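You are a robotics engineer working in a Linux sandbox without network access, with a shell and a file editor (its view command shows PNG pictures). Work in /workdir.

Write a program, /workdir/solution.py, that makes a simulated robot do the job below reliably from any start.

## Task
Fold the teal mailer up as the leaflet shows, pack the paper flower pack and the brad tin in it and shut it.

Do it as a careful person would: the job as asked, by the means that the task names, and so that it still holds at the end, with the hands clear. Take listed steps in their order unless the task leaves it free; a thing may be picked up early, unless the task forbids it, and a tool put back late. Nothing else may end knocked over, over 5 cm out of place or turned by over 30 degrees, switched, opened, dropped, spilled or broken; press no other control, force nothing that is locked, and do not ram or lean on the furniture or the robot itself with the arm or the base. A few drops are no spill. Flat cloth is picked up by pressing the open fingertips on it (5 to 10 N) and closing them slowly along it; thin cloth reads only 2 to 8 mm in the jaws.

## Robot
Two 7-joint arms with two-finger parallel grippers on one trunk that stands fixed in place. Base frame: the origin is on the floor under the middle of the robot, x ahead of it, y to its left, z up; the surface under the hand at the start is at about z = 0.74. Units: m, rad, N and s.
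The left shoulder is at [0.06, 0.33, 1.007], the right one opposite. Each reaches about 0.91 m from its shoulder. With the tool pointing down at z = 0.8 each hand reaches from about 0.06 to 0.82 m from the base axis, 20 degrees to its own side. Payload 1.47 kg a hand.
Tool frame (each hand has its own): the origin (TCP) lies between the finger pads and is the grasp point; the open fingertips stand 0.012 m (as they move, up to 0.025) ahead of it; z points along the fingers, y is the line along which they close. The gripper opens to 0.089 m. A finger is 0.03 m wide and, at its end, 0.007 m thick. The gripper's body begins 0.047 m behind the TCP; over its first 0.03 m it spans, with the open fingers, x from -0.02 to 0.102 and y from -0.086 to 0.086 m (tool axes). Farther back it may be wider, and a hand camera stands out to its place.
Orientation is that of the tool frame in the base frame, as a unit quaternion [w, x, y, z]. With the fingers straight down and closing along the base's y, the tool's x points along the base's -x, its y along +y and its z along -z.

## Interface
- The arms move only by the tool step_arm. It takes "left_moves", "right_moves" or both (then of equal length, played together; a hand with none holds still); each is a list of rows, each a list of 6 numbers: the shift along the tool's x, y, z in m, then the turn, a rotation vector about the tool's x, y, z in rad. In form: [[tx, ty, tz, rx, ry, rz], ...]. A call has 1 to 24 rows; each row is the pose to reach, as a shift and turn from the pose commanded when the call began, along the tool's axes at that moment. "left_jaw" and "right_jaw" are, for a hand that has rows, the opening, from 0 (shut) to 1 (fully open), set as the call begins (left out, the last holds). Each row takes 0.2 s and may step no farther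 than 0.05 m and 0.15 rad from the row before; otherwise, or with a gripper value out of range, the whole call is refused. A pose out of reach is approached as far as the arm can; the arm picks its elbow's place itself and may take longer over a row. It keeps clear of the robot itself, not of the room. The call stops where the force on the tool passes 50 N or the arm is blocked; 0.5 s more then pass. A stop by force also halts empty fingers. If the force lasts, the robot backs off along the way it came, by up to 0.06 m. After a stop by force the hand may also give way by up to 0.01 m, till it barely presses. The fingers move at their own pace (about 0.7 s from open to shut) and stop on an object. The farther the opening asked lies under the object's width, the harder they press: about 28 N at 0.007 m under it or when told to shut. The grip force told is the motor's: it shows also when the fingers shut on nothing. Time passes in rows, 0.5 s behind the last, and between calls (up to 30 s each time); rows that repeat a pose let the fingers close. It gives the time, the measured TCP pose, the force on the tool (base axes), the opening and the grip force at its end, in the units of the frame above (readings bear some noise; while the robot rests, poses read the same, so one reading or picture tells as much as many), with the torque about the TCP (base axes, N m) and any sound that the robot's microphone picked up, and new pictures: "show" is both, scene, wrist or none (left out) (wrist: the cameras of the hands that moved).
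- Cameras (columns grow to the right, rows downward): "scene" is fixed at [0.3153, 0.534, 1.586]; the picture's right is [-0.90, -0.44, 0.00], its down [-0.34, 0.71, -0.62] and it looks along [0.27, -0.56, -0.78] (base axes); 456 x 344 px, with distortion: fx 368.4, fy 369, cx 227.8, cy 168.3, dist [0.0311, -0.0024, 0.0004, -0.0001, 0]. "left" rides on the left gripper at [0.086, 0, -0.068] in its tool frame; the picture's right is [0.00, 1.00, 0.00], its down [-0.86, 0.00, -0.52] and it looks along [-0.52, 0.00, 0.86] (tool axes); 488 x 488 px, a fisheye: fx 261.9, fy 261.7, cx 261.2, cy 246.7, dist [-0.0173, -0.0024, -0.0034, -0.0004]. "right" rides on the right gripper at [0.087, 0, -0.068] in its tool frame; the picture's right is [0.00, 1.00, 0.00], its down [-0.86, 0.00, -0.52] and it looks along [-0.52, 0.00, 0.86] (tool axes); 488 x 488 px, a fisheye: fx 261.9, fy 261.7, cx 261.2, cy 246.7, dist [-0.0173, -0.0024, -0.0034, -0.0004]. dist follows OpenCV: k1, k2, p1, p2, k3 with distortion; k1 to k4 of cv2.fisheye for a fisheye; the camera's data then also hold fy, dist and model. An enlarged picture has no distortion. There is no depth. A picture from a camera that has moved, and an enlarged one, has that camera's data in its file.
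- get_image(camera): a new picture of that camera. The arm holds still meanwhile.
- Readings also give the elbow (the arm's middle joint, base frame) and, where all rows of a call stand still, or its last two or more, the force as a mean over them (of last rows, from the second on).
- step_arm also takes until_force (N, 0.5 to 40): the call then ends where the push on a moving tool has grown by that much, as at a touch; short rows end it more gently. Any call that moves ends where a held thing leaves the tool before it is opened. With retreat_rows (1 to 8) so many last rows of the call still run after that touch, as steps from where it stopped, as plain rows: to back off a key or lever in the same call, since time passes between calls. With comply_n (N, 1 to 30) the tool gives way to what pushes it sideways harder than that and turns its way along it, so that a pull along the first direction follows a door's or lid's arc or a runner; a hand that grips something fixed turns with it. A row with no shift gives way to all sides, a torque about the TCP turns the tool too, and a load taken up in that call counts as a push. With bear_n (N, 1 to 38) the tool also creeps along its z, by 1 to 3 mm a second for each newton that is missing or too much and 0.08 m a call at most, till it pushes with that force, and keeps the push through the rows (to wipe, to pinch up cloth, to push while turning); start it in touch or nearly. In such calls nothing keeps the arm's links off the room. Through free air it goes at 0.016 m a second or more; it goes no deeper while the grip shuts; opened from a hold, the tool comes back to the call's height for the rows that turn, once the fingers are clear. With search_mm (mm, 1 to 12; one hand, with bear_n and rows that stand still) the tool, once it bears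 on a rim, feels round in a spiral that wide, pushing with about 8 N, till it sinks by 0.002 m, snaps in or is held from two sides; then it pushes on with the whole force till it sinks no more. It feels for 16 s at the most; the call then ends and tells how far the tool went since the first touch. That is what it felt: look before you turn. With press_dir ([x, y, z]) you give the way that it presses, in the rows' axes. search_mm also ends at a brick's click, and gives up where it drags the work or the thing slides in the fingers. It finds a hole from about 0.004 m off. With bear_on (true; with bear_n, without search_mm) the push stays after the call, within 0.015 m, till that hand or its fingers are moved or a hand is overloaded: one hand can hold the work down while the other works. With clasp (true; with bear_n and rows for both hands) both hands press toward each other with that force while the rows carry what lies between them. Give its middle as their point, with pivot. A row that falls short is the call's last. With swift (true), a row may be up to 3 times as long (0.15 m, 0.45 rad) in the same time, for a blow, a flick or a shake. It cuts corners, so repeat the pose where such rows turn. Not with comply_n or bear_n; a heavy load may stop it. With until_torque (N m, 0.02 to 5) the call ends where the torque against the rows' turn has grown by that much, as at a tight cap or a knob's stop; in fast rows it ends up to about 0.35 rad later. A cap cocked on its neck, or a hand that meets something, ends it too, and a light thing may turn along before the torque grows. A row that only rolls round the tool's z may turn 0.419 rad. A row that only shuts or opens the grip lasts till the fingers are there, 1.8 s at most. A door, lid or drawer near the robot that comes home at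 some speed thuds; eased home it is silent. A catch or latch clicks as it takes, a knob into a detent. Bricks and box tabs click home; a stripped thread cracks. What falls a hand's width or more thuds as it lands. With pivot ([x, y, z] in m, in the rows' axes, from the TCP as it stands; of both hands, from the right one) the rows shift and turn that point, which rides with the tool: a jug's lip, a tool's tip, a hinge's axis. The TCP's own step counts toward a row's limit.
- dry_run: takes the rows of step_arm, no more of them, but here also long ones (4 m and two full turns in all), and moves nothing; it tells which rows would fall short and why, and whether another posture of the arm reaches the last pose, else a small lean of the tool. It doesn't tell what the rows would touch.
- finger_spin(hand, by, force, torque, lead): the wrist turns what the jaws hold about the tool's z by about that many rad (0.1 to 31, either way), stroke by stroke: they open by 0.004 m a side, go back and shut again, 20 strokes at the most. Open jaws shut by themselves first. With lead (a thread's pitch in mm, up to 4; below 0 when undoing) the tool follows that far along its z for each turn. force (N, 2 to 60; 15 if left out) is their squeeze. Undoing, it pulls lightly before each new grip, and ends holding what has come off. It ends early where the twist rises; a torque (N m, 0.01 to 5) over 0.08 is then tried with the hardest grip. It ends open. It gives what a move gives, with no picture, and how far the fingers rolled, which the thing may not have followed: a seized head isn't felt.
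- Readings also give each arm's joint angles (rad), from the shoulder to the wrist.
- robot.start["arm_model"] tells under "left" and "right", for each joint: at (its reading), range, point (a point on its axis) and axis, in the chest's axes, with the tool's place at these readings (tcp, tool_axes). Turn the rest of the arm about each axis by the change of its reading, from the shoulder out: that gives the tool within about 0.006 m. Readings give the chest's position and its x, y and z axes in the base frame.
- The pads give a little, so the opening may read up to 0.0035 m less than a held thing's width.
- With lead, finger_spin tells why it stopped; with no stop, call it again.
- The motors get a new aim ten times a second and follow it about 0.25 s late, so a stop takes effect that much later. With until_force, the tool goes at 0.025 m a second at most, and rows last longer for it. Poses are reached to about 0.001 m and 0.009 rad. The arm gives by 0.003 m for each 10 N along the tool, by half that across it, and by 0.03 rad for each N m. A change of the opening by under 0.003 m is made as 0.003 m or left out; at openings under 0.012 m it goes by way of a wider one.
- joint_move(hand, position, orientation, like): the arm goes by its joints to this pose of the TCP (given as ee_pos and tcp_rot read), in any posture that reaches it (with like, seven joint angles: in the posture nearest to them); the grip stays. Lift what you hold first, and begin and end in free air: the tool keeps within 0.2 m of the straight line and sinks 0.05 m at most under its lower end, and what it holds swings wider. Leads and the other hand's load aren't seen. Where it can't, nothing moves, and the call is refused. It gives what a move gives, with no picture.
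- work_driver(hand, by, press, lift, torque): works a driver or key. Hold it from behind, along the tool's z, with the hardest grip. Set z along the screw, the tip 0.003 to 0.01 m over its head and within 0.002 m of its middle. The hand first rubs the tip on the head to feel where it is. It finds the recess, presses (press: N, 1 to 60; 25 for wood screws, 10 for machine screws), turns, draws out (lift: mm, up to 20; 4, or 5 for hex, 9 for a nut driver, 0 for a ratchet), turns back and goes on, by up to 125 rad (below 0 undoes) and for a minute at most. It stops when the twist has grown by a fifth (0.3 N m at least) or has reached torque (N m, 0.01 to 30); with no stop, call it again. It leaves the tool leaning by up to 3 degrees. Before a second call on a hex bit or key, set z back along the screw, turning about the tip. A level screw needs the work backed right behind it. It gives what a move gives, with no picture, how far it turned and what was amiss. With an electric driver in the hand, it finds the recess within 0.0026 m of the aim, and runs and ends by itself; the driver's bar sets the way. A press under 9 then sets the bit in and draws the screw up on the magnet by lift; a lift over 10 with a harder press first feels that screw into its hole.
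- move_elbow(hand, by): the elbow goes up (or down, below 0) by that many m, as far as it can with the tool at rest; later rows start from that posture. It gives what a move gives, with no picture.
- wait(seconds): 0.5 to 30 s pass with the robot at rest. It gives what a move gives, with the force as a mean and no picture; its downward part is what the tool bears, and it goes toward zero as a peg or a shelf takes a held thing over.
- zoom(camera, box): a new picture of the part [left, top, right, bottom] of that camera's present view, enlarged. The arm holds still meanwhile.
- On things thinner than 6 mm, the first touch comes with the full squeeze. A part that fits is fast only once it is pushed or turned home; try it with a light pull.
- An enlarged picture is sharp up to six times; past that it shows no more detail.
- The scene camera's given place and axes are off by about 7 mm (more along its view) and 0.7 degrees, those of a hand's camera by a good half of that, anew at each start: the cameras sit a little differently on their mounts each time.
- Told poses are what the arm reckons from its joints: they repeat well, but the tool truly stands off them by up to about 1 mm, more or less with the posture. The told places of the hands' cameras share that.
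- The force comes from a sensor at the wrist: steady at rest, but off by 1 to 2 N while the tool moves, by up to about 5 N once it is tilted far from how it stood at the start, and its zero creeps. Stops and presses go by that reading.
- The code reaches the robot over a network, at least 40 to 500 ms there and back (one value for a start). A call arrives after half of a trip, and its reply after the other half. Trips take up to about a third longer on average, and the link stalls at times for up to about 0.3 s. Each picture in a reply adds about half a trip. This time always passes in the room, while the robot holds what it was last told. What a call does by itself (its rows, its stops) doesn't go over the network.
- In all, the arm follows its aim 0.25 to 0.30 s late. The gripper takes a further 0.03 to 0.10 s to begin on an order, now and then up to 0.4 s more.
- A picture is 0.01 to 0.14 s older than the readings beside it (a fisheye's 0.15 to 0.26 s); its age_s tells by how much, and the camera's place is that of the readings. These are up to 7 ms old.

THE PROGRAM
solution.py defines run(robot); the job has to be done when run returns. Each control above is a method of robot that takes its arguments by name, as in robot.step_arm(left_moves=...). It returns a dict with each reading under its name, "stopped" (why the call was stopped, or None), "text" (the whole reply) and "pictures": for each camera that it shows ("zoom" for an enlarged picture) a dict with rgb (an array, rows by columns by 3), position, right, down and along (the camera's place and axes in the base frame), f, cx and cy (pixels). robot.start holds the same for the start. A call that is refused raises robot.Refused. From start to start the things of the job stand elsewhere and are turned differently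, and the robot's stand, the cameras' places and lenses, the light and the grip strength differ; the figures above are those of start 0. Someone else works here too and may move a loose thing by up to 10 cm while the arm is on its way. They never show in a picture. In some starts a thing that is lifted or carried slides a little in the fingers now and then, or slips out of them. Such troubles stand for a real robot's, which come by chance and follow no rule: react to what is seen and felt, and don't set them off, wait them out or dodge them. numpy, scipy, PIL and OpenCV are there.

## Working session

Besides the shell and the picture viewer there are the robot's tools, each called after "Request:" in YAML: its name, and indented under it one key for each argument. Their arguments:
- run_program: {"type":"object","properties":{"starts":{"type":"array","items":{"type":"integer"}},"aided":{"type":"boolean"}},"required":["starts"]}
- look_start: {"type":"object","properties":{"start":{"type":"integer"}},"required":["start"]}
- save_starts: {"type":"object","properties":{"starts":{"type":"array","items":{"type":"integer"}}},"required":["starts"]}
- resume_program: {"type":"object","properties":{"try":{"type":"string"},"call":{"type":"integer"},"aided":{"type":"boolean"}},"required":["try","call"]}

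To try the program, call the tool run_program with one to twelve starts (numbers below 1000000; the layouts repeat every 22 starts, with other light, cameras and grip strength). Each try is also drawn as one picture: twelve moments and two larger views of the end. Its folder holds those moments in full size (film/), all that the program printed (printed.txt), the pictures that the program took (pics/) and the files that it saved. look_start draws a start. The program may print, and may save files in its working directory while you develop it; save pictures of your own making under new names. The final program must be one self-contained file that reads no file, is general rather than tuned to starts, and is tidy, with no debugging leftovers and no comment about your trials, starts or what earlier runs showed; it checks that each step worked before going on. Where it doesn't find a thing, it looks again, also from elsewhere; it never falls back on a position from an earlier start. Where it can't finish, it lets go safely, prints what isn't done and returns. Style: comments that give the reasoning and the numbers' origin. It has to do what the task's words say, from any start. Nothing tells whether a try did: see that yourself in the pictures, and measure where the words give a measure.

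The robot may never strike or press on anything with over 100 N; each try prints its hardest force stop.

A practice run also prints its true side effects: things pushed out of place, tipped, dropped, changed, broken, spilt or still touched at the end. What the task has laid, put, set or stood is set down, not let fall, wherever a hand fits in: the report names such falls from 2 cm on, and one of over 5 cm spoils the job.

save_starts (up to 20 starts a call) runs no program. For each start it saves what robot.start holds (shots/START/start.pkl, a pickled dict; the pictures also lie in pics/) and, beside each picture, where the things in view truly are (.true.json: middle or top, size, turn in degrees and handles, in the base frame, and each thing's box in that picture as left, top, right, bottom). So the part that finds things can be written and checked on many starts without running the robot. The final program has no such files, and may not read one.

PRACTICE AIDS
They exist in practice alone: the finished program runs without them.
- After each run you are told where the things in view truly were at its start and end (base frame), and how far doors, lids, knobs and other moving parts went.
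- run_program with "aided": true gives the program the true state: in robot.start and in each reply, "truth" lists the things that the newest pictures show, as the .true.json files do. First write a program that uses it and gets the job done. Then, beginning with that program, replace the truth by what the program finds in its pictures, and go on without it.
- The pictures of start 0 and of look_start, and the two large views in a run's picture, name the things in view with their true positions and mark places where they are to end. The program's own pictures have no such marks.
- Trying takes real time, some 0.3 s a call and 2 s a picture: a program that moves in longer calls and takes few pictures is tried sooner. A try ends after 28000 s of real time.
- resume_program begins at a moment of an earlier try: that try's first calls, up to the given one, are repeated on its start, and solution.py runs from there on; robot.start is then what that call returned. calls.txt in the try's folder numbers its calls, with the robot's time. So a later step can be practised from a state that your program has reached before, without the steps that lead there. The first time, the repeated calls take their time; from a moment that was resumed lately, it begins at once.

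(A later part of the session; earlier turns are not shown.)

Request:
run_program:
  starts: [3001,3002,3003,3004,3005,3006,3007,3008,3009,3010,3011,3012]
  aided: false

```text
start 3001: the program ran to its end; ended at 984 s after 541 calls; force stops 0; side effects: none; picture: runs/079_start3001/film.png
truly, at the start (base frame, m): teal mailer middle [0.598, 0.08, 0.741], turned -57.0 degrees; paper flower pack middle [0.664, 0.335, 0.749], turned -38.0 degrees; teal mailer inside top [0.601, 0.083, 0.743], turned -57.0 degrees; brad tin middle [0.627, -0.219, 0.749], turned -178.0 degrees; teal mailer left inner wall middle [0.497, 0.237, 0.741], turned to 0.0 degrees (shut 90.0, open 0.0); teal mailer left wall top middle [0.515, 0.209, 0.741], turned to 0.0 degrees (shut 90.0, open 0.0); teal mailer left outer wall middle [0.533, 0.18, 0.741], turned to -0.0 degrees (shut 90.0, open 0.0); teal mailer left back ear middle [0.608, 0.216, 0.741], turned to 0.0 degrees (shut 90.0, open 0.0); teal mailer left front ear middle [0.469, 0.127, 0.741], turned to -0.0 degrees (shut 90.0, open 0.0); teal mailer left lid wing middle [0.684, 0.254, 0.741], turned to 0.0 degrees (shut 90.0, open 0.0); teal mailer back wall middle [0.668, 0.126, 0.741], turned to -0.0 degrees (shut 90.0, open 0.0); teal mailer front wall middle [0.527, 0.035, 0.741], turned to 0.0 degrees (shut 90.0, open 0.0); teal mailer lid middle [0.738, 0.171, 0.741], turned to -0.0 degrees (shut 90.0, open 0.0); teal mailer tuck flap middle [0.804, 0.214, 0.741], turned to -0.0 degrees (shut 90.0, open 0.0); teal mailer right back ear middle [0.726, 0.034, 0.741], turned to 0.0 degrees (shut 90.0, open 0.0); teal mailer right outer wall middle [0.662, -0.02, 0.741], turned to -0.0 degrees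 (shut 90.0, open 0.0)
truly, at the end (base frame, m): teal mailer right wall top middle [0.508, -0.085, 0.802], turned to 91.8 degrees (shut 90.0, open 0.0); teal mailer left wall top middle [0.506, 0.085, 0.802], turned to 91.6 degrees (shut 90.0, open 0.0); teal mailer right outer wall middle [0.508, -0.088, 0.772], turned to 89.6 degrees (shut 90.0, open 0.0); teal mailer left outer wall middle [0.506, 0.089, 0.772], turned to 89.6 degrees (shut 90.0, open 0.0); teal mailer right lid wing middle [0.508, -0.077, 0.779], turned to 88.9 degrees (shut 90.0, open 0.0); teal mailer left lid wing middle [0.507, 0.077, 0.779], turned to 88.9 degrees (shut 90.0, open 0.0); teal mailer right inner wall middle [0.508, -0.081, 0.772], turned to 87.5 degrees (shut 90.0, open 0.0); teal mailer left inner wall middle [0.506, 0.081, 0.772], turned to 87.7 degrees (shut 90.0, open 0.0); teal mailer lid middle [0.507, 0.0, 0.802], turned to 89.8 degrees (shut 90.0, open 0.0); teal mailer back wall middle [0.56, 0.001, 0.772], turned to 91.3 degrees (shut 90.0, open 0.0); teal mailer front wall middle [0.453, 0.0, 0.772], turned to 89.1 degrees (shut 90.0, open 0.0)
truly, parts that move: teal mailer left inner wall turns from 90 (shut) to 0 (open) degrees: 0 at the start, 0 to 107.6 on the way, 87.7 at the end; teal mailer left wall top turns from 90 (shut) to 0 (open) degrees: 0 at the start, 0 to 99.3 on the way, 91.6 at the end; teal mailer left outer wall turns from 90 (shut) to 0 (open) degrees: -0 at the start, -1.1 to 90.4 on the way, 89.6 at the end; teal mailer left back ear turns from 90 (shut) to 0 (open) degrees: 0 at the start, -0.4 to 172 on the way, 89.5 at the end; teal mailer left front ear turns from 90 (shut) to 0 (open) degrees: -0 at the start, -0 to 172 on the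 way, 89.5 at the end; teal mailer left lid wing turns from 90 (shut) to 0 (open) degrees: 0 at the start, -0.4 to 92 on the way, 88.9 at the end; teal mailer back wall turns from 90 (shut) to 0 (open) degrees: -0 at the start, -1 to 136.6 on the way, 91.3 at the end; teal mailer front wall turns from 90 (shut) to 0 (open) degrees: 0 at the start, -0.1 to 94.7 on the way, 89.1 at the end
front wall up: the left jaws hold 38.2 mm instead of 46

start 3002: the program ran to its end; ended at 942 s after 517 calls; force stops 0; side effects: none; picture: runs/079_start3002/film.png
truly, at the start (base frame, m): teal mailer middle [0.461, 0.081, 0.741], turned -77.0 degrees; paper flower pack middle [0.538, 0.398, 0.749], turned -59.0 degrees; teal mailer inside top [0.465, 0.082, 0.743], turned -77.0 degrees; brad tin middle [0.489, -0.296, 0.749], turned -148.0 degrees; teal mailer left inner wall middle [0.419, 0.262, 0.741], turned to 0.0 degrees (shut 90.0, open 0.0); teal mailer left wall top middle [0.426, 0.23, 0.741], turned to 0.0 degrees (shut 90.0, open 0.0); teal mailer left back ear middle [0.517, 0.205, 0.741], turned to 0.0 degrees (shut 90.0, open 0.0); teal mailer left outer wall middle [0.434, 0.197, 0.741], turned to -0.0 degrees (shut 90.0, open 0.0); teal mailer left lid wing middle [0.601, 0.215, 0.741], turned to 0.0 degrees (shut 90.0, open 0.0); teal mailer left front ear middle [0.356, 0.168, 0.741], turned to -0.0 degrees (shut 90.0, open 0.0); teal mailer right front ear middle [0.405, -0.044, 0.741], turned to -0.0 degrees (shut 90.0, open 0.0); teal mailer back wall middle [0.543, 0.1, 0.741], turned to -0.0 degrees (shut 90.0, open 0.0); teal mailer lid middle [0.623, 0.119, 0.741], turned to -0.0 degrees (shut 90.0, open 0.0); teal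 mailer right wall top middle [0.496, -0.068, 0.741], turned to 0.0 degrees (shut 90.0, open 0.0); teal mailer right outer wall middle [0.488, -0.035, 0.741], turned to -0.0 degrees (shut 90.0, open 0.0); teal mailer right inner wall middle [0.503, -0.1, 0.741], turned to 0.0 degrees (shut 90.0, open 0.0)
truly, at the end (base frame, m): teal mailer left wall top middle [0.495, 0.085, 0.803], turned to 88.1 degrees (shut 90.0, open 0.0); teal mailer right wall top middle [0.495, -0.085, 0.803], turned to 89.5 degrees (shut 90.0, open 0.0); teal mailer left outer wall middle [0.495, 0.089, 0.772], turned to 89.5 degrees (shut 90.0, open 0.0); teal mailer right outer wall middle [0.495, -0.088, 0.772], turned to 89.5 degrees (shut 90.0, open 0.0); teal mailer left lid wing middle [0.495, 0.078, 0.779], turned to 88.9 degrees (shut 90.0, open 0.0); teal mailer right lid wing middle [0.496, -0.077, 0.779], turned to 88.9 degrees (shut 90.0, open 0.0); teal mailer left inner wall middle [0.495, 0.082, 0.773], turned to 91.2 degrees (shut 90.0, open 0.0); teal mailer right inner wall middle [0.495, -0.081, 0.773], turned to 89.8 degrees (shut 90.0, open 0.0); teal mailer lid middle [0.495, 0.0, 0.802], turned to 89.8 degrees (shut 90.0, open 0.0); teal mailer back wall middle [0.548, 0.0, 0.772], turned to 91.3 degrees (shut 90.0, open 0.0); teal mailer front wall middle [0.441, 0.0, 0.772], turned to 89.1 degrees (shut 90.0, open 0.0); mailer leaflet middle [0.909, 0.056, 0.873], turned -89.0 degrees
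truly, parts that move: teal mailer left inner wall turns from 90 (shut) to 0 (open) degrees: 0 at the start, 0 to 109.4 on the way, 91.2 at the end; teal mailer left wall top turns from 90 (shut) to 0 (open) degrees: 0 at the start, 0 to 99 on the way, 88.1 at the end; teal mailer left back ear turns from 90 (shut) to 0 (open) degrees: 0 at the start, -0.3 to 168.1 on the way, 89.5 at the end; teal mailer left outer wall turns from 90 (shut) to 0 (open) degrees: -0 at the start, -1.5 to 90.4 on the way, 89.5 at the end; teal mailer left lid wing turns from 90 (shut) to 0 (open) degrees: 0 at the start, -0.5 to 91.9 on the way, 88.9 at the end; teal mailer left front ear turns from 90 (shut) to 0 (open) degrees: -0 at the start, -0 to 172 on the way, 89.5 at the end; teal mailer right front ear turns from 90 (shut) to 0 (open) degrees: -0 at the start, -0 to 169.8 on the way, 89.5 at the end; teal mailer back wall turns from 90 (shut) to 0 (open) degrees: -0 at the start, -0 to 136.8 on the way, 91.3 at the end

start 3003: the program ran to its end; ended at 912 s after 520 calls; force stops 0; side effects: none; picture: runs/079_start3003/film.png
truly, at the start (base frame, m): teal mailer middle [0.491, -0.131, 0.741], turned -90.0 degrees; paper flower pack middle [0.538, 0.154, 0.749], turned 13.0 degrees; teal mailer inside top [0.495, -0.131, 0.743], turned -90.0 degrees; brad tin middle [0.531, -0.4, 0.749], turned -105.0 degrees; teal mailer right inner wall middle [0.489, -0.317, 0.741], turned to 0.0 degrees (shut 90.0, open 0.0); teal mailer right wall top middle [0.49, -0.284, 0.741], turned to 0.0 degrees (shut 90.0, open 0.0); teal mailer right front ear middle [0.407, -0.239, 0.741], turned to -0.0 degrees (shut 90.0, open 0.0); teal mailer right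 outer wall middle [0.49, -0.25, 0.741], turned to -0.0 degrees (shut 90.0, open 0.0); teal mailer right back ear middle [0.573, -0.24, 0.741], turned to 0.0 degrees (shut 90.0, open 0.0); teal mailer left front ear middle [0.409, -0.022, 0.741], turned to -0.0 degrees (shut 90.0, open 0.0); teal mailer left wall top middle [0.492, 0.022, 0.741], turned to 0.0 degrees (shut 90.0, open 0.0); teal mailer left inner wall middle [0.493, 0.055, 0.741], turned to 0.0 degrees (shut 90.0, open 0.0); teal mailer left outer wall middle [0.492, -0.012, 0.741], turned to -0.0 degrees (shut 90.0, open 0.0); teal mailer front wall middle [0.407, -0.13, 0.741], turned to 0.0 degrees (shut 90.0, open 0.0); teal mailer right lid wing middle [0.657, -0.232, 0.741], turned to 0.0 degrees (shut 90.0, open 0.0); teal mailer left back ear middle [0.575, -0.023, 0.741], turned to 0.0 degrees (shut 90.0, open 0.0)
truly, at the end (base frame, m): teal mailer right wall top middle [0.493, -0.089, 0.803], turned to 88.8 degrees (shut 90.0, open 0.0); teal mailer left wall top middle [0.492, 0.082, 0.802], turned to 93.4 degrees (shut 90.0, open 0.0); teal mailer right outer wall middle [0.493, -0.092, 0.772], turned to 89.5 degrees (shut 90.0, open 0.0); teal mailer right lid wing middle [0.494, -0.081, 0.779], turned to 89.0 degrees (shut 90.0, open 0.0); teal mailer right inner wall middle [0.493, -0.085, 0.773], turned to 90.5 degrees (shut 90.0, open 0.0); teal mailer left outer wall middle [0.492, 0.085, 0.772], turned to 89.6 degrees (shut 90.0, open 0.0); teal mailer left lid wing middle [0.493, 0.074, 0.779], turned to 88.9 degrees (shut 90.0, open 0.0); teal mailer left inner wall middle [0.492, 0.078, 0.772], turned to 85.9 degrees (shut 90.0, open 0.0); teal mailer lid middle [0.493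, -0.003, 0.801], turned to 90.3 degrees (shut 90.0, open 0.0); teal mailer back wall middle [0.546, -0.003, 0.772], turned to 91.2 degrees (shut 90.0, open 0.0); teal mailer front wall middle [0.439, -0.004, 0.772], turned to 89.1 degrees (shut 90.0, open 0.0); mailer leaflet middle [0.91, -0.068, 0.873], turned -96.0 degrees
truly, parts that move: teal mailer right inner wall turns from 90 (shut) to 0 (open) degrees: 0 at the start, 0 to 107.6 on the way, 90.5 at the end; teal mailer right wall top turns from 90 (shut) to 0 (open) degrees: 0 at the start, 0 to 98.6 on the way, 88.8 at the end; teal mailer right front ear turns from 90 (shut) to 0 (open) degrees: -0 at the start, -0 to 172 on the way, 89.5 at the end; teal mailer right outer wall turns from 90 (shut) to 0 (open) degrees: -0 at the start, -0 to 90.4 on the way, 89.5 at the end; teal mailer right back ear turns from 90 (shut) to 0 (open) degrees: 0 at the start, 0 to 172 on the way, 89.5 at the end; teal mailer left front ear turns from 90 (shut) to 0 (open) degrees: -0 at the start, -0.2 to 172 on the way, 89.5 at the end; teal mailer left wall top turns from 90 (shut) to 0 (open) degrees: 0 at the start, 0 to 99.3 on the way, 93.4 at the end; teal mailer left inner wall turns from 90 (shut) to 0 (open) degrees: 0 at the start, 0 to 99.2 on the way, 85.9 at the end

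start 3004: the program ran to its end; ended at 894 s after 501 calls; force stops 0; side effects: none; picture: runs/079_start3004/film.png
truly, at the start (base frame, m): teal mailer middle [0.595, -0.079, 0.741], turned -94.0 degrees; paper flower pack middle [0.592, 0.265, 0.749], turned -92.0 degrees; teal mailer inside top [0.599, -0.08, 0.743], turned -94.0 degrees; brad tin middle [0.676, -0.352, 0.749], turned -164.0 degrees; teal mailer left front ear middle [0.52, 0.034, 0.741], turned to -0.0 degrees (shut 90.0, open 0.0); teal mailer left inner wall middle [0.607, 0.106, 0.741], turned to 0.0 degrees (shut 90.0, open 0.0); teal mailer left wall top middle [0.605, 0.073, 0.741], turned to 0.0 degrees (shut 90.0, open 0.0); teal mailer left outer wall middle [0.603, 0.039, 0.741], turned to -0.0 degrees (shut 90.0, open 0.0); teal mailer front wall middle [0.512, -0.074, 0.741], turned to 0.0 degrees (shut 90.0, open 0.0); teal mailer left back ear middle [0.685, 0.024, 0.741], turned to 0.0 degrees (shut 90.0, open 0.0); teal mailer right front ear middle [0.506, -0.183, 0.741], turned to -0.0 degrees (shut 90.0, open 0.0); teal mailer back wall middle [0.679, -0.085, 0.741], turned to -0.0 degrees (shut 90.0, open 0.0); teal mailer left lid wing middle [0.768, 0.01, 0.741], turned to 0.0 degrees (shut 90.0, open 0.0); teal mailer right outer wall middle [0.588, -0.198, 0.741], turned to -0.0 degrees (shut 90.0, open 0.0); teal mailer right wall top middle [0.586, -0.232, 0.741], turned to 0.0 degrees (shut 90.0, open 0.0); teal mailer lid middle [0.762, -0.09, 0.741], turned to -0.0 degrees (shut 90.0, open 0.0)
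truly, at the end (base frame, m): teal mailer left wall top middle [0.51, 0.086, 0.803], turned to 87.2 degrees (shut 90.0, open 0.0); teal mailer right wall top middle [0.514, -0.084, 0.803], turned to 87.4 degrees (shut 90.0, open 0.0); teal mailer left outer wall middle [0.51, 0.09, 0.772], turned to 89.6 degrees (shut 90.0, open 0.0); teal mailer right outer wall middle [0.514, -0.087, 0.772], turned to 89.6 degrees (shut 90.0, open 0.0); teal mailer left lid wing middle [0.51, 0.079, 0.779], turned to 88.9 degrees (shut 90.0, open 0.0); teal mailer left inner wall middle [0.51, 0.083, 0.773], turned to 92.2 degrees (shut 90.0, open 0.0); teal mailer right lid wing middle [0.514, -0.076, 0.779], turned to 88.9 degrees (shut 90.0, open 0.0); teal mailer right inner wall middle [0.513, -0.08, 0.773], turned to 91.9 degrees (shut 90.0, open 0.0); teal mailer lid middle [0.512, 0.001, 0.801], turned to 90.4 degrees (shut 90.0, open 0.0); teal mailer back wall middle [0.564, 0.002, 0.772], turned to 91.3 degrees (shut 90.0, open 0.0); teal mailer front wall middle [0.458, 0.0, 0.772], turned to 89.1 degrees (shut 90.0, open 0.0)
truly, parts that move: teal mailer left front ear turns from 90 (shut) to 0 (open) degrees: -0 at the start, -0.1 to 172 on the way, 89.5 at the end; teal mailer left inner wall turns from 90 (shut) to 0 (open) degrees: 0 at the start, 0 to 110.2 on the way, 92.2 at the end; teal mailer left wall top turns from 90 (shut) to 0 (open) degrees: 0 at the start, 0 to 99.2 on the way, 87.2 at the end; teal mailer left outer wall turns from 90 (shut) to 0 (open) degrees: -0 at the start, -1.4 to 90.4 on the way, 89.6 at the end; teal mailer front wall turns from 90 (shut) to 0 (open) degrees: 0 at the start, -0.3 to 93.4 on the way, 89.1 at the end; teal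 mailer left back ear turns from 90 (shut) to 0 (open) degrees: 0 at the start, -0.3 to 172 on the way, 89.5 at the end; teal mailer right front ear turns from 90 (shut) to 0 (open) degrees: -0 at the start, -0 to 172 on the way, 89.5 at the end; teal mailer back wall turns from 90 (shut) to 0 (open) degrees: -0 at the start, -1.4 to 136.9 on the way, 91.3 at the end

start 3005: the program ran to its end; ended at 894 s after 518 calls; force stops 0; side effects: none; picture: runs/079_start3005/film.png
truly, at the start (base frame, m): teal mailer middle [0.536, -0.007, 0.741], turned -84.0 degrees; paper flower pack middle [0.558, 0.322, 0.749], turned 82.0 degrees; teal mailer inside top [0.54, -0.007, 0.743], turned -84.0 degrees; brad tin middle [0.56, -0.358, 0.749], turned 81.0 degrees; teal mailer left inner wall middle [0.516, 0.178, 0.741], turned to 0.0 degrees (shut 90.0, open 0.0); teal mailer left front ear middle [0.442, 0.092, 0.741], turned to -0.0 degrees (shut 90.0, open 0.0); teal mailer left wall top middle [0.519, 0.145, 0.741], turned to 0.0 degrees (shut 90.0, open 0.0); teal mailer left outer wall middle [0.523, 0.111, 0.741], turned to -0.0 degrees (shut 90.0, open 0.0); teal mailer right front ear middle [0.465, -0.124, 0.741], turned to -0.0 degrees (shut 90.0, open 0.0); teal mailer right wall top middle [0.552, -0.159, 0.741], turned to 0.0 degrees (shut 90.0, open 0.0); teal mailer right outer wall middle [0.549, -0.125, 0.741], turned to -0.0 degrees (shut 90.0, open 0.0); teal mailer right inner wall middle [0.556, -0.192, 0.741], turned to 0.0 degrees (shut 90.0, open 0.0); teal mailer left back ear middle [0.606, 0.11, 0.741], turned to 0.0 degrees (shut 90.0, open 0.0); teal mailer front wall middle [0.453, -0.016, 0.741], turned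 to 0.0 degrees (shut 90.0, open 0.0); teal mailer right back ear middle [0.63, -0.106, 0.741], turned to 0.0 degrees (shut 90.0, open 0.0); teal mailer back wall middle [0.62, 0.002, 0.741], turned to -0.0 degrees (shut 90.0, open 0.0)
truly, at the end (base frame, m): teal mailer left wall top middle [0.49, 0.088, 0.803], turned to 88.6 degrees (shut 90.0, open 0.0); teal mailer right wall top middle [0.495, -0.083, 0.802], turned to 92.0 degrees (shut 90.0, open 0.0); teal mailer left outer wall middle [0.49, 0.091, 0.772], turned to 89.5 degrees (shut 90.0, open 0.0); teal mailer left lid wing middle [0.491, 0.08, 0.779], turned to 89.0 degrees (shut 90.0, open 0.0); teal mailer right outer wall middle [0.495, -0.086, 0.772], turned to 89.6 degrees (shut 90.0, open 0.0); teal mailer left inner wall middle [0.49, 0.084, 0.773], turned to 90.8 degrees (shut 90.0, open 0.0); teal mailer right lid wing middle [0.495, -0.075, 0.779], turned to 88.9 degrees (shut 90.0, open 0.0); teal mailer right inner wall middle [0.495, -0.079, 0.772], turned to 87.4 degrees (shut 90.0, open 0.0); teal mailer lid middle [0.493, 0.003, 0.801], turned to 90.0 degrees (shut 90.0, open 0.0); teal mailer back wall middle [0.545, 0.004, 0.772], turned to 91.3 degrees (shut 90.0, open 0.0); teal mailer tuck flap middle [0.442, 0.001, 0.773], turned to 89.6 degrees (shut 90.0, open 0.0); teal mailer front wall middle [0.439, 0.001, 0.772], turned to 89.1 degrees (shut 90.0, open 0.0)
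truly, parts that move: teal mailer left inner wall turns from 90 (shut) to 0 (open) degrees: 0 at the start, 0 to 109.5 on the way, 90.8 at the end; teal mailer left front ear turns from 90 (shut) to 0 (open) degrees: -0 at the start, -0.1 to 172 on the way, 89.5 at the end; teal mailer left wall top turns from 90 (shut) to 0 (open) degrees: 0 at the start, 0 to 98.7 on the way, 88.6 at the end; teal mailer left outer wall turns from 90 (shut) to 0 (open) degrees: -0 at the start, -1.2 to 90.4 on the way, 89.5 at the end; teal mailer right front ear turns from 90 (shut) to 0 (open) degrees: -0 at the start, -0 to 172 on the way, 89.5 at the end; teal mailer right wall top turns from 90 (shut) to 0 (open) degrees: 0 at the start, 0 to 99 on the way, 92 at the end; teal mailer right outer wall turns from 90 (shut) to 0 (open) degrees: -0 at the start, -0 to 90.4 on the way, 89.6 at the end; teal mailer right inner wall turns from 90 (shut) to 0 (open) degrees: 0 at the start, 0 to 101.6 on the way, 87.4 at the end

start 3006: the program ran to its end; ended at 1023 s after 511 calls; force stops 0; side effects: none; picture: runs/079_start3006/film.png
truly, at the start (base frame, m): teal mailer middle [0.595, 0.042, 0.741], turned -96.0 degrees; paper flower pack middle [0.651, 0.362, 0.749], turned 169.0 degrees; teal mailer inside top [0.599, 0.041, 0.743], turned -96.0 degrees; brad tin middle [0.676, -0.166, 0.749], turned -83.0 degrees
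truly, at the end (base frame, m): teal mailer left wall top middle [0.503, 0.089, 0.803], turned to 89.6 degrees (shut 90.0, open 0.0); teal mailer right wall top middle [0.506, -0.081, 0.803], turned to 89.1 degrees (shut 90.0, open 0.0); teal mailer left outer wall middle [0.503, 0.093, 0.772], turned to 89.5 degrees (shut 90.0, open 0.0); teal mailer left lid wing middle [0.504, 0.082, 0.779], turned to 88.9 degrees (shut 90.0, open 0.0); teal mailer left inner wall middle [0.503, 0.085, 0.773], turned to 89.7 degrees (shut 90.0, open 0.0); teal mailer right outer wall middle [0.506, -0.084, 0.772], turned to 89.5 degrees (shut 90.0, open 0.0); teal mailer right lid wing middle [0.506, -0.073, 0.779], turned to 88.9 degrees (shut 90.0, open 0.0); teal mailer right inner wall middle [0.506, -0.077, 0.773], turned to 90.2 degrees (shut 90.0, open 0.0); teal mailer lid middle [0.505, 0.004, 0.801], turned to 89.9 degrees (shut 90.0, open 0.0); teal mailer back wall middle [0.557, 0.005, 0.772], turned to 91.3 degrees (shut 90.0, open 0.0); teal mailer tuck flap middle [0.454, 0.003, 0.773], turned to 89.7 degrees (shut 90.0, open 0.0); teal mailer front wall middle [0.451, 0.003, 0.772], turned to 89.1 degrees (shut 90.0, open 0.0)
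truly, parts that move: teal mailer left front ear turns from 90 (shut) to 0 (open) degrees: -0 at the start, -0 to 172 on the way, 89.5 at the end; teal mailer left inner wall turns from 90 (shut) to 0 (open) degrees: 0 at the start, 0 to 109.6 on the way, 89.7 at the end; teal mailer right inner wall turns from 90 (shut) to 0 (open) degrees: 0 at the start, 0 to 99.6 on the way, 90.2 at the end; teal mailer left wall top turns from 90 (shut) to 0 (open) degrees: 0 at the start, 0 to 99.2 on the way, 89.6 at the end; teal mailer left outer wall turns from 90 (shut) to 0 (open) degrees: -0 at the start, -1.1 to 90.4 on the way, 89.5 at the end; teal mailer right wall top turns from 90 (shut) to 0 (open) degrees: 0 at the start, 0 to 98.3 on the way, 89.1 at the end; teal mailer right front ear turns from 90 (shut) to 0 (open) degrees: -0 at the start, -0 to 172 on the way, 89.5 at the end; teal mailer front wall turns from 90 (shut) to 0 (open) degrees: 0 at the start, -0.1 to 94.1 on the way, 89.1 at the end

start 3007: the program ran to its end; ended at 886 s after 499 calls; force stops 0; side effects: none; picture: runs/079_start3007/film.png
truly, at the start (base frame, m): teal mailer middle [0.581, -0.195, 0.741], turned -89.0 degrees; paper flower pack middle [0.658, 0.215, 0.749], turned -37.0 degrees; teal mailer inside top [0.585, -0.195, 0.743], turned -89.0 degrees; brad tin middle [0.657, -0.461, 0.749], turned 10.0 degrees; teal mailer left inner wall middle [0.577, -0.009, 0.741], turned to 0.0 degrees (shut 90.0, open 0.0); teal mailer left front ear middle [0.496, -0.088, 0.741], turned to -0.0 degrees (shut 90.0, open 0.0); teal mailer left wall top middle [0.578, -0.042, 0.741], turned to 0.0 degrees (shut 90.0, open 0.0); teal mailer left outer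 wall middle [0.578, -0.076, 0.741], turned to -0.0 degrees (shut 90.0, open 0.0); teal mailer left back ear middle [0.661, -0.085, 0.741], turned to 0.0 degrees (shut 90.0, open 0.0); teal mailer front wall middle [0.497, -0.197, 0.741], turned to 0.0 degrees (shut 90.0, open 0.0); teal mailer left lid wing middle [0.746, -0.092, 0.741], turned to 0.0 degrees (shut 90.0, open 0.0); teal mailer back wall middle [0.665, -0.193, 0.741], turned to -0.0 degrees (shut 90.0, open 0.0)
truly, at the end (base frame, m): teal mailer left wall top middle [0.501, 0.087, 0.802], turned to 91.3 degrees (shut 90.0, open 0.0); teal mailer right wall top middle [0.504, -0.083, 0.802], turned to 91.4 degrees (shut 90.0, open 0.0); teal mailer left outer wall middle [0.501, 0.09, 0.772], turned to 89.5 degrees (shut 90.0, open 0.0); teal mailer left lid wing middle [0.501, 0.079, 0.779], turned to 88.9 degrees (shut 90.0, open 0.0); teal mailer right outer wall middle [0.505, -0.087, 0.772], turned to 89.5 degrees (shut 90.0, open 0.0); teal mailer right lid wing middle [0.505, -0.076, 0.779], turned to 88.9 degrees (shut 90.0, open 0.0); teal mailer left inner wall middle [0.501, 0.083, 0.772], turned to 88.1 degrees (shut 90.0, open 0.0); teal mailer right inner wall middle [0.504, -0.08, 0.772], turned to 88.0 degrees (shut 90.0, open 0.0); teal mailer lid middle [0.503, 0.002, 0.802], turned to 89.7 degrees (shut 90.0, open 0.0); teal mailer back wall middle [0.555, 0.003, 0.772], turned to 91.3 degrees (shut 90.0, open 0.0); teal mailer tuck flap middle [0.452, 0.001, 0.774], turned to 89.9 degrees (shut 90.0, open 0.0); teal mailer front wall middle [0.449, 0.001, 0.772], turned to 89.1 degrees (shut 90.0, open 0.0)
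truly, parts that move: teal mailer left inner wall turns from 90 (shut) to 0 (open) degrees: 0 at the start, 0 to 110.9 on the way, 88.1 at the end; teal mailer left front ear turns from 90 (shut) to 0 (open) degrees: -0 at the start, -0 to 172 on the way, 89.5 at the end; teal mailer left wall top turns from 90 (shut) to 0 (open) degrees: 0 at the start, 0 to 99.1 on the way, 91.3 at the end; teal mailer left outer wall turns from 90 (shut) to 0 (open) degrees: -0 at the start, -0.9 to 90.4 on the way, 89.5 at the end; teal mailer left back ear turns from 90 (shut) to 0 (open) degrees: 0 at the start, -0.3 to 172 on the way, 89.5 at the end; teal mailer front wall turns from 90 (shut) to 0 (open) degrees: 0 at the start, -0.1 to 94.2 on the way, 89.1 at the end; teal mailer left lid wing turns from 90 (shut) to 0 (open) degrees: 0 at the start, -0.4 to 93.1 on the way, 88.9 at the end; teal mailer back wall turns from 90 (shut) to 0 (open) degrees: -0 at the start, -1.2 to 136.3 on the way, 91.3 at the end

start 3008: the program ran to its end; ended at 914 s after 501 calls; force stops 0; side effects: none; picture: runs/079_start3008/film.png
truly, at the start (base frame, m): teal mailer middle [0.554, -0.067, 0.741], turned -101.0 degrees; paper flower pack middle [0.607, 0.25, 0.749], turned -109.0 degrees; teal mailer inside top [0.558, -0.068, 0.743], turned -101.0 degrees; brad tin middle [0.677, -0.317, 0.749], turned -123.0 degrees; teal mailer left front ear middle [0.493, 0.055, 0.741], turned to -0.0 degrees (shut 90.0, open 0.0); teal mailer left inner wall middle [0.588, 0.116, 0.741], turned to 0.0 degrees (shut 90.0, open 0.0); teal mailer left wall top middle [0.582, 0.083, 0.741], turned to 0.0 degrees (shut 90.0, open 0.0); teal mailer left outer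 wall middle [0.576, 0.05, 0.741], turned to -0.0 degrees (shut 90.0, open 0.0); teal mailer front wall middle [0.471, -0.052, 0.741], turned to 0.0 degrees (shut 90.0, open 0.0); teal mailer right front ear middle [0.452, -0.159, 0.741], turned to -0.0 degrees (shut 90.0, open 0.0); teal mailer right inner wall middle [0.519, -0.25, 0.741], turned to 0.0 degrees (shut 90.0, open 0.0); teal mailer right wall top middle [0.525, -0.218, 0.741], turned to 0.0 degrees (shut 90.0, open 0.0); teal mailer left back ear middle [0.655, 0.024, 0.741], turned to 0.0 degrees (shut 90.0, open 0.0); teal mailer right outer wall middle [0.532, -0.184, 0.741], turned to -0.0 degrees (shut 90.0, open 0.0); teal mailer right back ear middle [0.615, -0.189, 0.741], turned to 0.0 degrees (shut 90.0, open 0.0); teal mailer back wall middle [0.636, -0.083, 0.741], turned to -0.0 degrees (shut 90.0, open 0.0)
truly, at the end (base frame, m): teal mailer left wall top middle [0.503, 0.088, 0.802], turned to 91.7 degrees (shut 90.0, open 0.0); teal mailer right wall top middle [0.508, -0.083, 0.803], turned to 88.4 degrees (shut 90.0, open 0.0); teal mailer left outer wall middle [0.503, 0.091, 0.772], turned to 89.6 degrees (shut 90.0, open 0.0); teal mailer left lid wing middle [0.504, 0.08, 0.779], turned to 88.9 degrees (shut 90.0, open 0.0); teal mailer right outer wall middle [0.508, -0.086, 0.772], turned to 89.5 degrees (shut 90.0, open 0.0); teal mailer left inner wall middle [0.503, 0.084, 0.772], turned to 87.6 degrees (shut 90.0, open 0.0); teal mailer right lid wing middle [0.508, -0.075, 0.779], turned to 89.0 degrees (shut 90.0, open 0.0); teal mailer right inner wall middle [0.508, -0.079, 0.773], turned to 90.9 degrees (shut 90.0, open 0.0); teal mailer lid middle [0.506, 0.003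, 0.801], turned to 90.1 degrees (shut 90.0, open 0.0); teal mailer back wall middle [0.558, 0.004, 0.772], turned to 91.3 degrees (shut 90.0, open 0.0); teal mailer tuck flap middle [0.455, 0.001, 0.773], turned to 89.5 degrees (shut 90.0, open 0.0); teal mailer front wall middle [0.452, 0.001, 0.772], turned to 89.1 degrees (shut 90.0, open 0.0)
truly, parts that move: teal mailer left front ear turns from 90 (shut) to 0 (open) degrees: -0 at the start, -0 to 172 on the way, 89.5 at the end; teal mailer left inner wall turns from 90 (shut) to 0 (open) degrees: 0 at the start, 0 to 109.8 on the way, 87.6 at the end; teal mailer left wall top turns from 90 (shut) to 0 (open) degrees: 0 at the start, 0 to 99.3 on the way, 91.7 at the end; teal mailer left outer wall turns from 90 (shut) to 0 (open) degrees: -0 at the start, -1 to 90.4 on the way, 89.6 at the end; teal mailer front wall turns from 90 (shut) to 0 (open) degrees: 0 at the start, -0.1 to 94 on the way, 89.1 at the end; teal mailer right front ear turns from 90 (shut) to 0 (open) degrees: -0 at the start, -0 to 172 on the way, 89.5 at the end; teal mailer right inner wall turns from 90 (shut) to 0 (open) degrees: 0 at the start, 0 to 109.2 on the way, 90.9 at the end; teal mailer right wall top turns from 90 (shut) to 0 (open) degrees: 0 at the start, 0 to 98.9 on the way, 88.4 at the end

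start 3009: the program ran to its end; ended at 1019 s after 550 calls; force stops 0; side effects: none; picture: runs/079_start3009/film.png
truly, at the start (base frame, m): teal mailer middle [0.564, -0.209, 0.741], turned -72.0 degrees; paper flower pack middle [0.541, 0.163, 0.749], turned 57.0 degrees; teal mailer inside top [0.568, -0.208, 0.743], turned -72.0 degrees; brad tin middle [0.546, -0.395, 0.749], turned -18.0 degrees; teal mailer left inner wall middle [0.508, -0.032, 0.741], turned to 0.0 degrees (shut 90.0, open 0.0); teal mailer left wall top middle [0.518, -0.064, 0.741], turned to 0.0 degrees (shut 90.0, open 0.0); teal mailer left outer wall middle [0.528, -0.096, 0.741], turned to -0.0 degrees (shut 90.0, open 0.0); teal mailer left front ear middle [0.453, -0.131, 0.741], turned to -0.0 degrees (shut 90.0, open 0.0); teal mailer left back ear middle [0.61, -0.081, 0.741], turned to 0.0 degrees (shut 90.0, open 0.0); teal mailer right front ear middle [0.519, -0.338, 0.741], turned to -0.0 degrees (shut 90.0, open 0.0); teal mailer left lid wing middle [0.693, -0.064, 0.741], turned to 0.0 degrees (shut 90.0, open 0.0); teal mailer front wall middle [0.485, -0.235, 0.741], turned to 0.0 degrees (shut 90.0, open 0.0); teal mailer right outer wall middle [0.601, -0.322, 0.741], turned to -0.0 degrees (shut 90.0, open 0.0); teal mailer right wall top middle [0.611, -0.355, 0.741], turned to 0.0 degrees (shut 90.0, open 0.0); teal mailer back wall middle [0.645, -0.183, 0.741], turned to -0.0 degrees (shut 90.0, open 0.0); teal mailer right inner wall middle [0.621, -0.386, 0.741], turned to 0.0 degrees (shut 90.0, open 0.0)
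truly, at the end (base frame, m): teal mailer right wall top middle [0.499, -0.086, 0.803], turned to 89.4 degrees (shut 90.0, open 0.0); teal mailer left wall top middle [0.497, 0.084, 0.802], turned to 91.5 degrees (shut 90.0, open 0.0); teal mailer right outer wall middle [0.499, -0.089, 0.772], turned to 89.5 degrees (shut 90.0, open 0.0); teal mailer left outer wall middle [0.496, 0.088, 0.772], turned to 89.6 degrees (shut 90.0, open 0.0); teal mailer right lid wing middle [0.5, -0.078, 0.778], turned to 88.9 degrees (shut 90.0, open 0.0); teal mailer right inner wall middle [0.499, -0.082, 0.773], turned to 89.9 degrees (shut 90.0, open 0.0); teal mailer left lid wing middle [0.497, 0.076, 0.778], turned to 88.9 degrees (shut 90.0, open 0.0); teal mailer left inner wall middle [0.497, 0.08, 0.772], turned to 87.8 degrees (shut 90.0, open 0.0); teal mailer lid middle [0.498, -0.001, 0.801], turned to 90.6 degrees (shut 90.0, open 0.0); teal mailer back wall middle [0.551, 0.0, 0.772], turned to 91.3 degrees (shut 90.0, open 0.0); teal mailer front wall middle [0.444, -0.002, 0.772], turned to 89.1 degrees (shut 90.0, open 0.0)
truly, parts that move: teal mailer left inner wall turns from 90 (shut) to 0 (open) degrees: 0 at the start, 0 to 109.7 on the way, 87.8 at the end; teal mailer left wall top turns from 90 (shut) to 0 (open) degrees: 0 at the start, 0 to 99.4 on the way, 91.5 at the end; teal mailer left outer wall turns from 90 (shut) to 0 (open) degrees: -0 at the start, -1.4 to 90.4 on the way, 89.6 at the end; teal mailer left front ear turns from 90 (shut) to 0 (open) degrees: -0 at the start, -0.1 to 172 on the way, 89.5 at the end; teal mailer left back ear turns from 90 (shut) to 0 (open) degrees: 0 at the start, -0.6 to 172 on the way, 89.5 at the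 end; teal mailer right front ear turns from 90 (shut) to 0 (open) degrees: -0 at the start, -0 to 172 on the way, 89.5 at the end; teal mailer left lid wing turns from 90 (shut) to 0 (open) degrees: 0 at the start, -0.3 to 92 on the way, 88.9 at the end; teal mailer front wall turns from 90 (shut) to 0 (open) degrees: 0 at the start, 0 to 90.4 on the way, 89.1 at the end

start 3010: the program ran to its end; ended at 913 s after 505 calls; force stops 0; side effects: none; picture: runs/079_start3010/film.png
truly, at the start (base frame, m): teal mailer middle [0.517, 0.052, 0.741], turned -97.0 degrees; paper flower pack middle [0.622, 0.33, 0.749], turned -96.0 degrees; teal mailer inside top [0.521, 0.052, 0.743], turned -97.0 degrees; brad tin middle [0.558, -0.286, 0.749], turned -112.0 degrees; teal mailer right inner wall middle [0.495, -0.133, 0.741], turned to 0.0 degrees (shut 90.0, open 0.0); teal mailer right wall top middle [0.499, -0.099, 0.741], turned to 0.0 degrees (shut 90.0, open 0.0); teal mailer right outer wall middle [0.503, -0.066, 0.741], turned to -0.0 degrees (shut 90.0, open 0.0); teal mailer right front ear middle [0.422, -0.045, 0.741], turned to -0.0 degrees (shut 90.0, open 0.0); teal mailer right back ear middle [0.586, -0.065, 0.741], turned to 0.0 degrees (shut 90.0, open 0.0); teal mailer front wall middle [0.434, 0.062, 0.741], turned to 0.0 degrees (shut 90.0, open 0.0); teal mailer back wall middle [0.601, 0.042, 0.741], turned to -0.0 degrees (shut 90.0, open 0.0); teal mailer right lid wing middle [0.671, -0.067, 0.741], turned to 0.0 degrees (shut 90.0, open 0.0); teal mailer left front ear middle [0.449, 0.17, 0.741], turned to -0.0 degrees (shut 90.0, open 0.0); teal mailer left outer wall middle [0.532, 0.17, 0.741],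 turned to -0.0 degrees (shut 90.0, open 0.0); teal mailer left wall top middle [0.536, 0.204, 0.741], turned to 0.0 degrees (shut 90.0, open 0.0); teal mailer left inner wall middle [0.54, 0.237, 0.741], turned to 0.0 degrees (shut 90.0, open 0.0)
truly, at the end (base frame, m): teal mailer left wall top middle [0.495, 0.088, 0.802], turned to 92.7 degrees (shut 90.0, open 0.0); teal mailer right wall top middle [0.495, -0.083, 0.803], turned to 88.4 degrees (shut 90.0, open 0.0); teal mailer left outer wall middle [0.495, 0.091, 0.772], turned to 89.6 degrees (shut 90.0, open 0.0); teal mailer left lid wing middle [0.496, 0.08, 0.779], turned to 88.9 degrees (shut 90.0, open 0.0); teal mailer right outer wall middle [0.495, -0.086, 0.772], turned to 89.5 degrees (shut 90.0, open 0.0); teal mailer left inner wall middle [0.495, 0.084, 0.772], turned to 86.7 degrees (shut 90.0, open 0.0); teal mailer right lid wing middle [0.496, -0.075, 0.779], turned to 88.9 degrees (shut 90.0, open 0.0); teal mailer right inner wall middle [0.495, -0.079, 0.773], turned to 91.0 degrees (shut 90.0, open 0.0); teal mailer lid middle [0.495, 0.002, 0.801], turned to 89.9 degrees (shut 90.0, open 0.0); teal mailer back wall middle [0.548, 0.002, 0.772], turned to 91.3 degrees (shut 90.0, open 0.0); teal mailer front wall middle [0.441, 0.003, 0.772], turned to 89.1 degrees (shut 90.0, open 0.0)
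truly, parts that move: teal mailer right inner wall turns from 90 (shut) to 0 (open) degrees: 0 at the start, 0 to 109.8 on the way, 91 at the end; teal mailer right wall top turns from 90 (shut) to 0 (open) degrees: 0 at the start, 0 to 99.3 on the way, 88.4 at the end; teal mailer right outer wall turns from 90 (shut) to 0 (open) degrees: -0 at the start, -0 to 90.4 on the way, 89.5 at the end; teal mailer right front ear turns from 90 (shut) to 0 (open) degrees: -0 at the start, -0 to 172 on the way, 89.5 at the end; teal mailer right back ear turns from 90 (shut) to 0 (open) degrees: 0 at the start, 0 to 172 on the way, 89.5 at the end; teal mailer front wall turns from 90 (shut) to 0 (open) degrees: 0 at the start, -0.6 to 91.2 on the way, 89.1 at the end; teal mailer back wall turns from 90 (shut) to 0 (open) degrees: -0 at the start, -0.1 to 136.9 on the way, 91.3 at the end; teal mailer right lid wing turns from 90 (shut) to 0 (open) degrees: 0 at the start, 0 to 91.9 on the way, 88.9 at the end

start 3011: the program ran to its end; ended at 1009 s after 483 calls; force stops 0; side effects: none; picture: runs/079_start3011/film.png
truly, at the start (base frame, m): teal mailer middle [0.613, 0.073, 0.741], turned -68.0 degrees; paper flower pack middle [0.646, 0.316, 0.749], turned -109.0 degrees; teal mailer inside top [0.617, 0.074, 0.743], turned -68.0 degrees; brad tin middle [0.66, -0.322, 0.749], turned -154.0 degrees; teal mailer right front ear middle [0.577, -0.059, 0.741], turned to -0.0 degrees (shut 90.0, open 0.0); teal mailer front wall middle [0.536, 0.042, 0.741], turned to 0.0 degrees (shut 90.0, open 0.0); teal mailer right outer wall middle [0.658, -0.038, 0.741], turned to -0.0 degrees (shut 90.0, open 0.0); teal mailer right wall top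 middle [0.67, -0.069, 0.741], turned to 0.0 degrees (shut 90.0, open 0.0); teal mailer right inner wall middle [0.682, -0.1, 0.741], turned to 0.0 degrees (shut 90.0, open 0.0); teal mailer left front ear middle [0.496, 0.143, 0.741], turned to -0.0 degrees (shut 90.0, open 0.0); teal mailer right back ear middle [0.73, 0.003, 0.741], turned to 0.0 degrees (shut 90.0, open 0.0); teal mailer left outer wall middle [0.569, 0.183, 0.741], turned to -0.0 degrees (shut 90.0, open 0.0); teal mailer back wall middle [0.691, 0.104, 0.741], turned to -0.0 degrees (shut 90.0, open 0.0)
truly, at the end (base frame, m): teal mailer right wall top middle [0.507, -0.085, 0.802], turned to 91.4 degrees (shut 90.0, open 0.0); teal mailer left wall top middle [0.503, 0.085, 0.802], turned to 93.1 degrees (shut 90.0, open 0.0); teal mailer right outer wall middle [0.507, -0.089, 0.772], turned to 89.5 degrees (shut 90.0, open 0.0); teal mailer left outer wall middle [0.502, 0.088, 0.772], turned to 89.6 degrees (shut 90.0, open 0.0); teal mailer right lid wing middle [0.508, -0.078, 0.779], turned to 88.9 degrees (shut 90.0, open 0.0); teal mailer left lid wing middle [0.503, 0.077, 0.779], turned to 88.9 degrees (shut 90.0, open 0.0); teal mailer right inner wall middle [0.507, -0.082, 0.772], turned to 87.9 degrees (shut 90.0, open 0.0); teal mailer left inner wall middle [0.503, 0.081, 0.772], turned to 86.2 degrees (shut 90.0, open 0.0); teal mailer lid middle [0.505, 0.0, 0.801], turned to 89.8 degrees (shut 90.0, open 0.0); teal mailer back wall middle [0.558, 0.001, 0.772], turned to 91.3 degrees (shut 90.0, open 0.0); teal mailer front wall middle [0.451, -0.002, 0.772], turned to 89.1 degrees (shut 90.0, open 0.0)
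truly, parts that move: teal mailer right front ear turns from 90 (shut) to 0 (open) degrees: -0 at the start, -0 to 172 on the way, 89.5 at the end; teal mailer front wall turns from 90 (shut) to 0 (open) degrees: 0 at the start, 0 to 95.1 on the way, 89.1 at the end; teal mailer right outer wall turns from 90 (shut) to 0 (open) degrees: -0 at the start, -0 to 90.4 on the way, 89.5 at the end; teal mailer right wall top turns from 90 (shut) to 0 (open) degrees: 0 at the start, 0 to 99 on the way, 91.4 at the end; teal mailer right inner wall turns from 90 (shut) to 0 (open) degrees: 0 at the start, 0 to 98.6 on the way, 87.9 at the end; teal mailer left front ear turns from 90 (shut) to 0 (open) degrees: -0 at the start, -0.1 to 172 on the way, 89.5 at the end; teal mailer right back ear turns from 90 (shut) to 0 (open) degrees: 0 at the start, 0 to 172 on the way, 89.5 at the end; teal mailer left outer wall turns from 90 (shut) to 0 (open) degrees: -0 at the start, -1.6 to 90.4 on the way, 89.6 at the end

start 3012: the program ran to its end; ended at 1053 s after 553 calls; force stops 0; side effects: none; picture: runs/079_start3012/film.png
truly, at the start (base frame, m): teal mailer middle [0.488, -0.071, 0.741], turned -91.0 degrees; paper flower pack middle [0.5, 0.263, 0.749], turned 114.0 degrees; teal mailer inside top [0.492, -0.071, 0.743], turned -91.0 degrees; brad tin middle [0.573, -0.391, 0.749], turned -13.0 degrees; teal mailer left wall top middle [0.491, 0.082, 0.741], turned to 0.0 degrees (shut 90.0, open 0.0); teal mailer left outer wall middle [0.49, 0.048, 0.741], turned to -0.0 degrees (shut 90.0, open 0.0); teal mailer left inner wall middle [0.492, 0.115, 0.741], turned to 0.0 degrees (shut 90.0, open 0.0); teal mailer left front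 ear middle [0.407, 0.039, 0.741], turned to -0.0 degrees (shut 90.0, open 0.0); teal mailer right inner wall middle [0.484, -0.257, 0.741], turned to 0.0 degrees (shut 90.0, open 0.0); teal mailer right wall top middle [0.484, -0.224, 0.741], turned to 0.0 degrees (shut 90.0, open 0.0); teal mailer left back ear middle [0.573, 0.036, 0.741], turned to 0.0 degrees (shut 90.0, open 0.0); teal mailer right outer wall middle [0.485, -0.19, 0.741], turned to -0.0 degrees (shut 90.0, open 0.0); teal mailer front wall middle [0.404, -0.069, 0.741], turned to 0.0 degrees (shut 90.0, open 0.0); teal mailer right back ear middle [0.568, -0.181, 0.741], turned to 0.0 degrees (shut 90.0, open 0.0); teal mailer right front ear middle [0.403, -0.178, 0.741], turned to -0.0 degrees (shut 90.0, open 0.0); teal mailer back wall middle [0.572, -0.073, 0.741], turned to -0.0 degrees (shut 90.0, open 0.0)
truly, at the end (base frame, m): teal mailer left wall top middle [0.494, 0.085, 0.803], turned to 90.3 degrees (shut 90.0, open 0.0); teal mailer right wall top middle [0.496, -0.085, 0.802], turned to 90.7 degrees (shut 90.0, open 0.0); teal mailer left outer wall middle [0.494, 0.089, 0.772], turned to 89.5 degrees (shut 90.0, open 0.0); teal mailer right outer wall middle [0.496, -0.088, 0.772], turned to 89.5 degrees (shut 90.0, open 0.0); teal mailer left lid wing middle [0.494, 0.077, 0.78], turned to 88.9 degrees (shut 90.0, open 0.0); teal mailer right lid wing middle [0.496, -0.077, 0.78], turned to 88.9 degrees (shut 90.0, open 0.0); teal mailer left inner wall middle [0.494, 0.081, 0.773], turned to 89.1 degrees (shut 90.0, open 0.0); teal mailer right inner wall middle [0.496, -0.081, 0.772], turned to 88.6 degrees (shut 90.0, open 0.0); teal mailer lid middle [0.495, 0.0,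 0.802], turned to 89.3 degrees (shut 90.0, open 0.0); teal mailer back wall middle [0.548, 0.001, 0.772], turned to 91.2 degrees (shut 90.0, open 0.0); teal mailer front wall middle [0.441, -0.001, 0.772], turned to 89.1 degrees (shut 90.0, open 0.0); mailer leaflet middle [0.883, -0.026, 0.873], turned -91.0 degrees
truly, parts that move: teal mailer left wall top turns from 90 (shut) to 0 (open) degrees: 0 at the start, 0 to 99.4 on the way, 90.3 at the end; teal mailer left outer wall turns from 90 (shut) to 0 (open) degrees: -0 at the start, -1.2 to 90.4 on the way, 89.5 at the end; teal mailer left inner wall turns from 90 (shut) to 0 (open) degrees: 0 at the start, 0 to 108.4 on the way, 89.1 at the end; teal mailer left front ear turns from 90 (shut) to 0 (open) degrees: -0 at the start, -0.1 to 172 on the way, 89.5 at the end; teal mailer right inner wall turns from 90 (shut) to 0 (open) degrees: 0 at the start, 0 to 98.4 on the way, 88.6 at the end; teal mailer right wall top turns from 90 (shut) to 0 (open) degrees: 0 at the start, 0 to 99.1 on the way, 90.7 at the end; teal mailer left back ear turns from 90 (shut) to 0 (open) degrees: 0 at the start, -0.3 to 172 on the way, 89.5 at the end; teal mailer right outer wall turns from 90 (shut) to 0 (open) degrees: -0 at the start, -0.2 to 90.4 on the way, 89.5 at the end
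```

```bash
cd /workdir; for d in runs/079_*; do echo "$d: $(cat $d/printed.txt | tr '\n' '|' | cut -c1-300)"; done; ls runs/079_start3001; ls runs/079_start3001/film runs/079_start3001/pics | head -80; cat w/mont.py
```

```text
runs/079_start3001: front wall up: the left jaws hold 38.2 mm instead of 46|
runs/079_start3002: 
runs/079_start3003: 
runs/079_start3004: 
runs/079_start3005: 
runs/079_start3006: 
runs/079_start3007: 
runs/079_start3008: 
runs/079_start3009: 
runs/079_start3010: 
runs/079_start3011: 
runs/079_start3012: 
calls.txt
film
film.png
pics
printed.txt
solution.py
runs/079_start3001/film:
00_0s.png
01_35s.png
02_74s.png
03_111s.png
04_155s.png
05_218s.png
06_342s.png
07_473s.png
08_617s.png
09_723s.png
10_849s.png
11_984s.png

runs/079_start3001/pics:
000_left.json
000_left.png
000_right.json
000_right.png
000_scene.json
000_scene.png
010_left.json
010_left.png
011_right.json
011_right.png
020_left.json
020_left.png
021_right.json
021_right.png
029_left.json
029_left.png
031_left.json
031_left.png
047_left.json
047_left.png
048_right.json
048_right.png
056_left.json
056_left.png
058_left.json
058_left.png
076_right.json
076_right.png
078_right.json
078_right.png
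098_left.json
098_left.png
099_right.json
099_right.png
129_left.json
129_left.png
130_right.json
130_right.png
174_left.json
174_left.png
175_right.json
175_right.png
215_left.json
215_left.png
216_right.json
216_right.png
260_left.json
260_left.png
261_right.json
261_right.png
304_left.json
304_left.png
305_right.json
305_right.png
325_left.json
325_left.png
326_right.json
326_right.png
352_left.json
352_left.png
353_right.json
353_right.png
367_left.json
367_left.png
368_right.json
import sys
from PIL import Image, ImageDraw
def mont(files,out,cols=3,w=None,crop=None):
    ims=[Image.open(f).convert('RGB') for f in files]
    if crop: ims=[i.crop(crop) for i in ims]
    if w: ims=[i.resize((w,int(i.height*w/i.width)),Image.LANCZOS) for i in ims]
    W=max(i.width for i in ims);H=max(i.height for i in ims)
    im=Image.new('RGB',(W*cols,H*((len(ims)+cols-1)//cols)))
    for k,i in enumerate(ims):
        ImageDraw.Draw(i).text((2,2),files[k].split('/')[-1][:-4],fill=(255,255,0))
        im.paste(i,(W*(k%cols),H*(k//cols)))
    im.save(out)
if __name__=='__main__':
    mont(sys.argv[4:],sys.argv[1],int(sys.argv[2]),int(sys.argv[3]))
```

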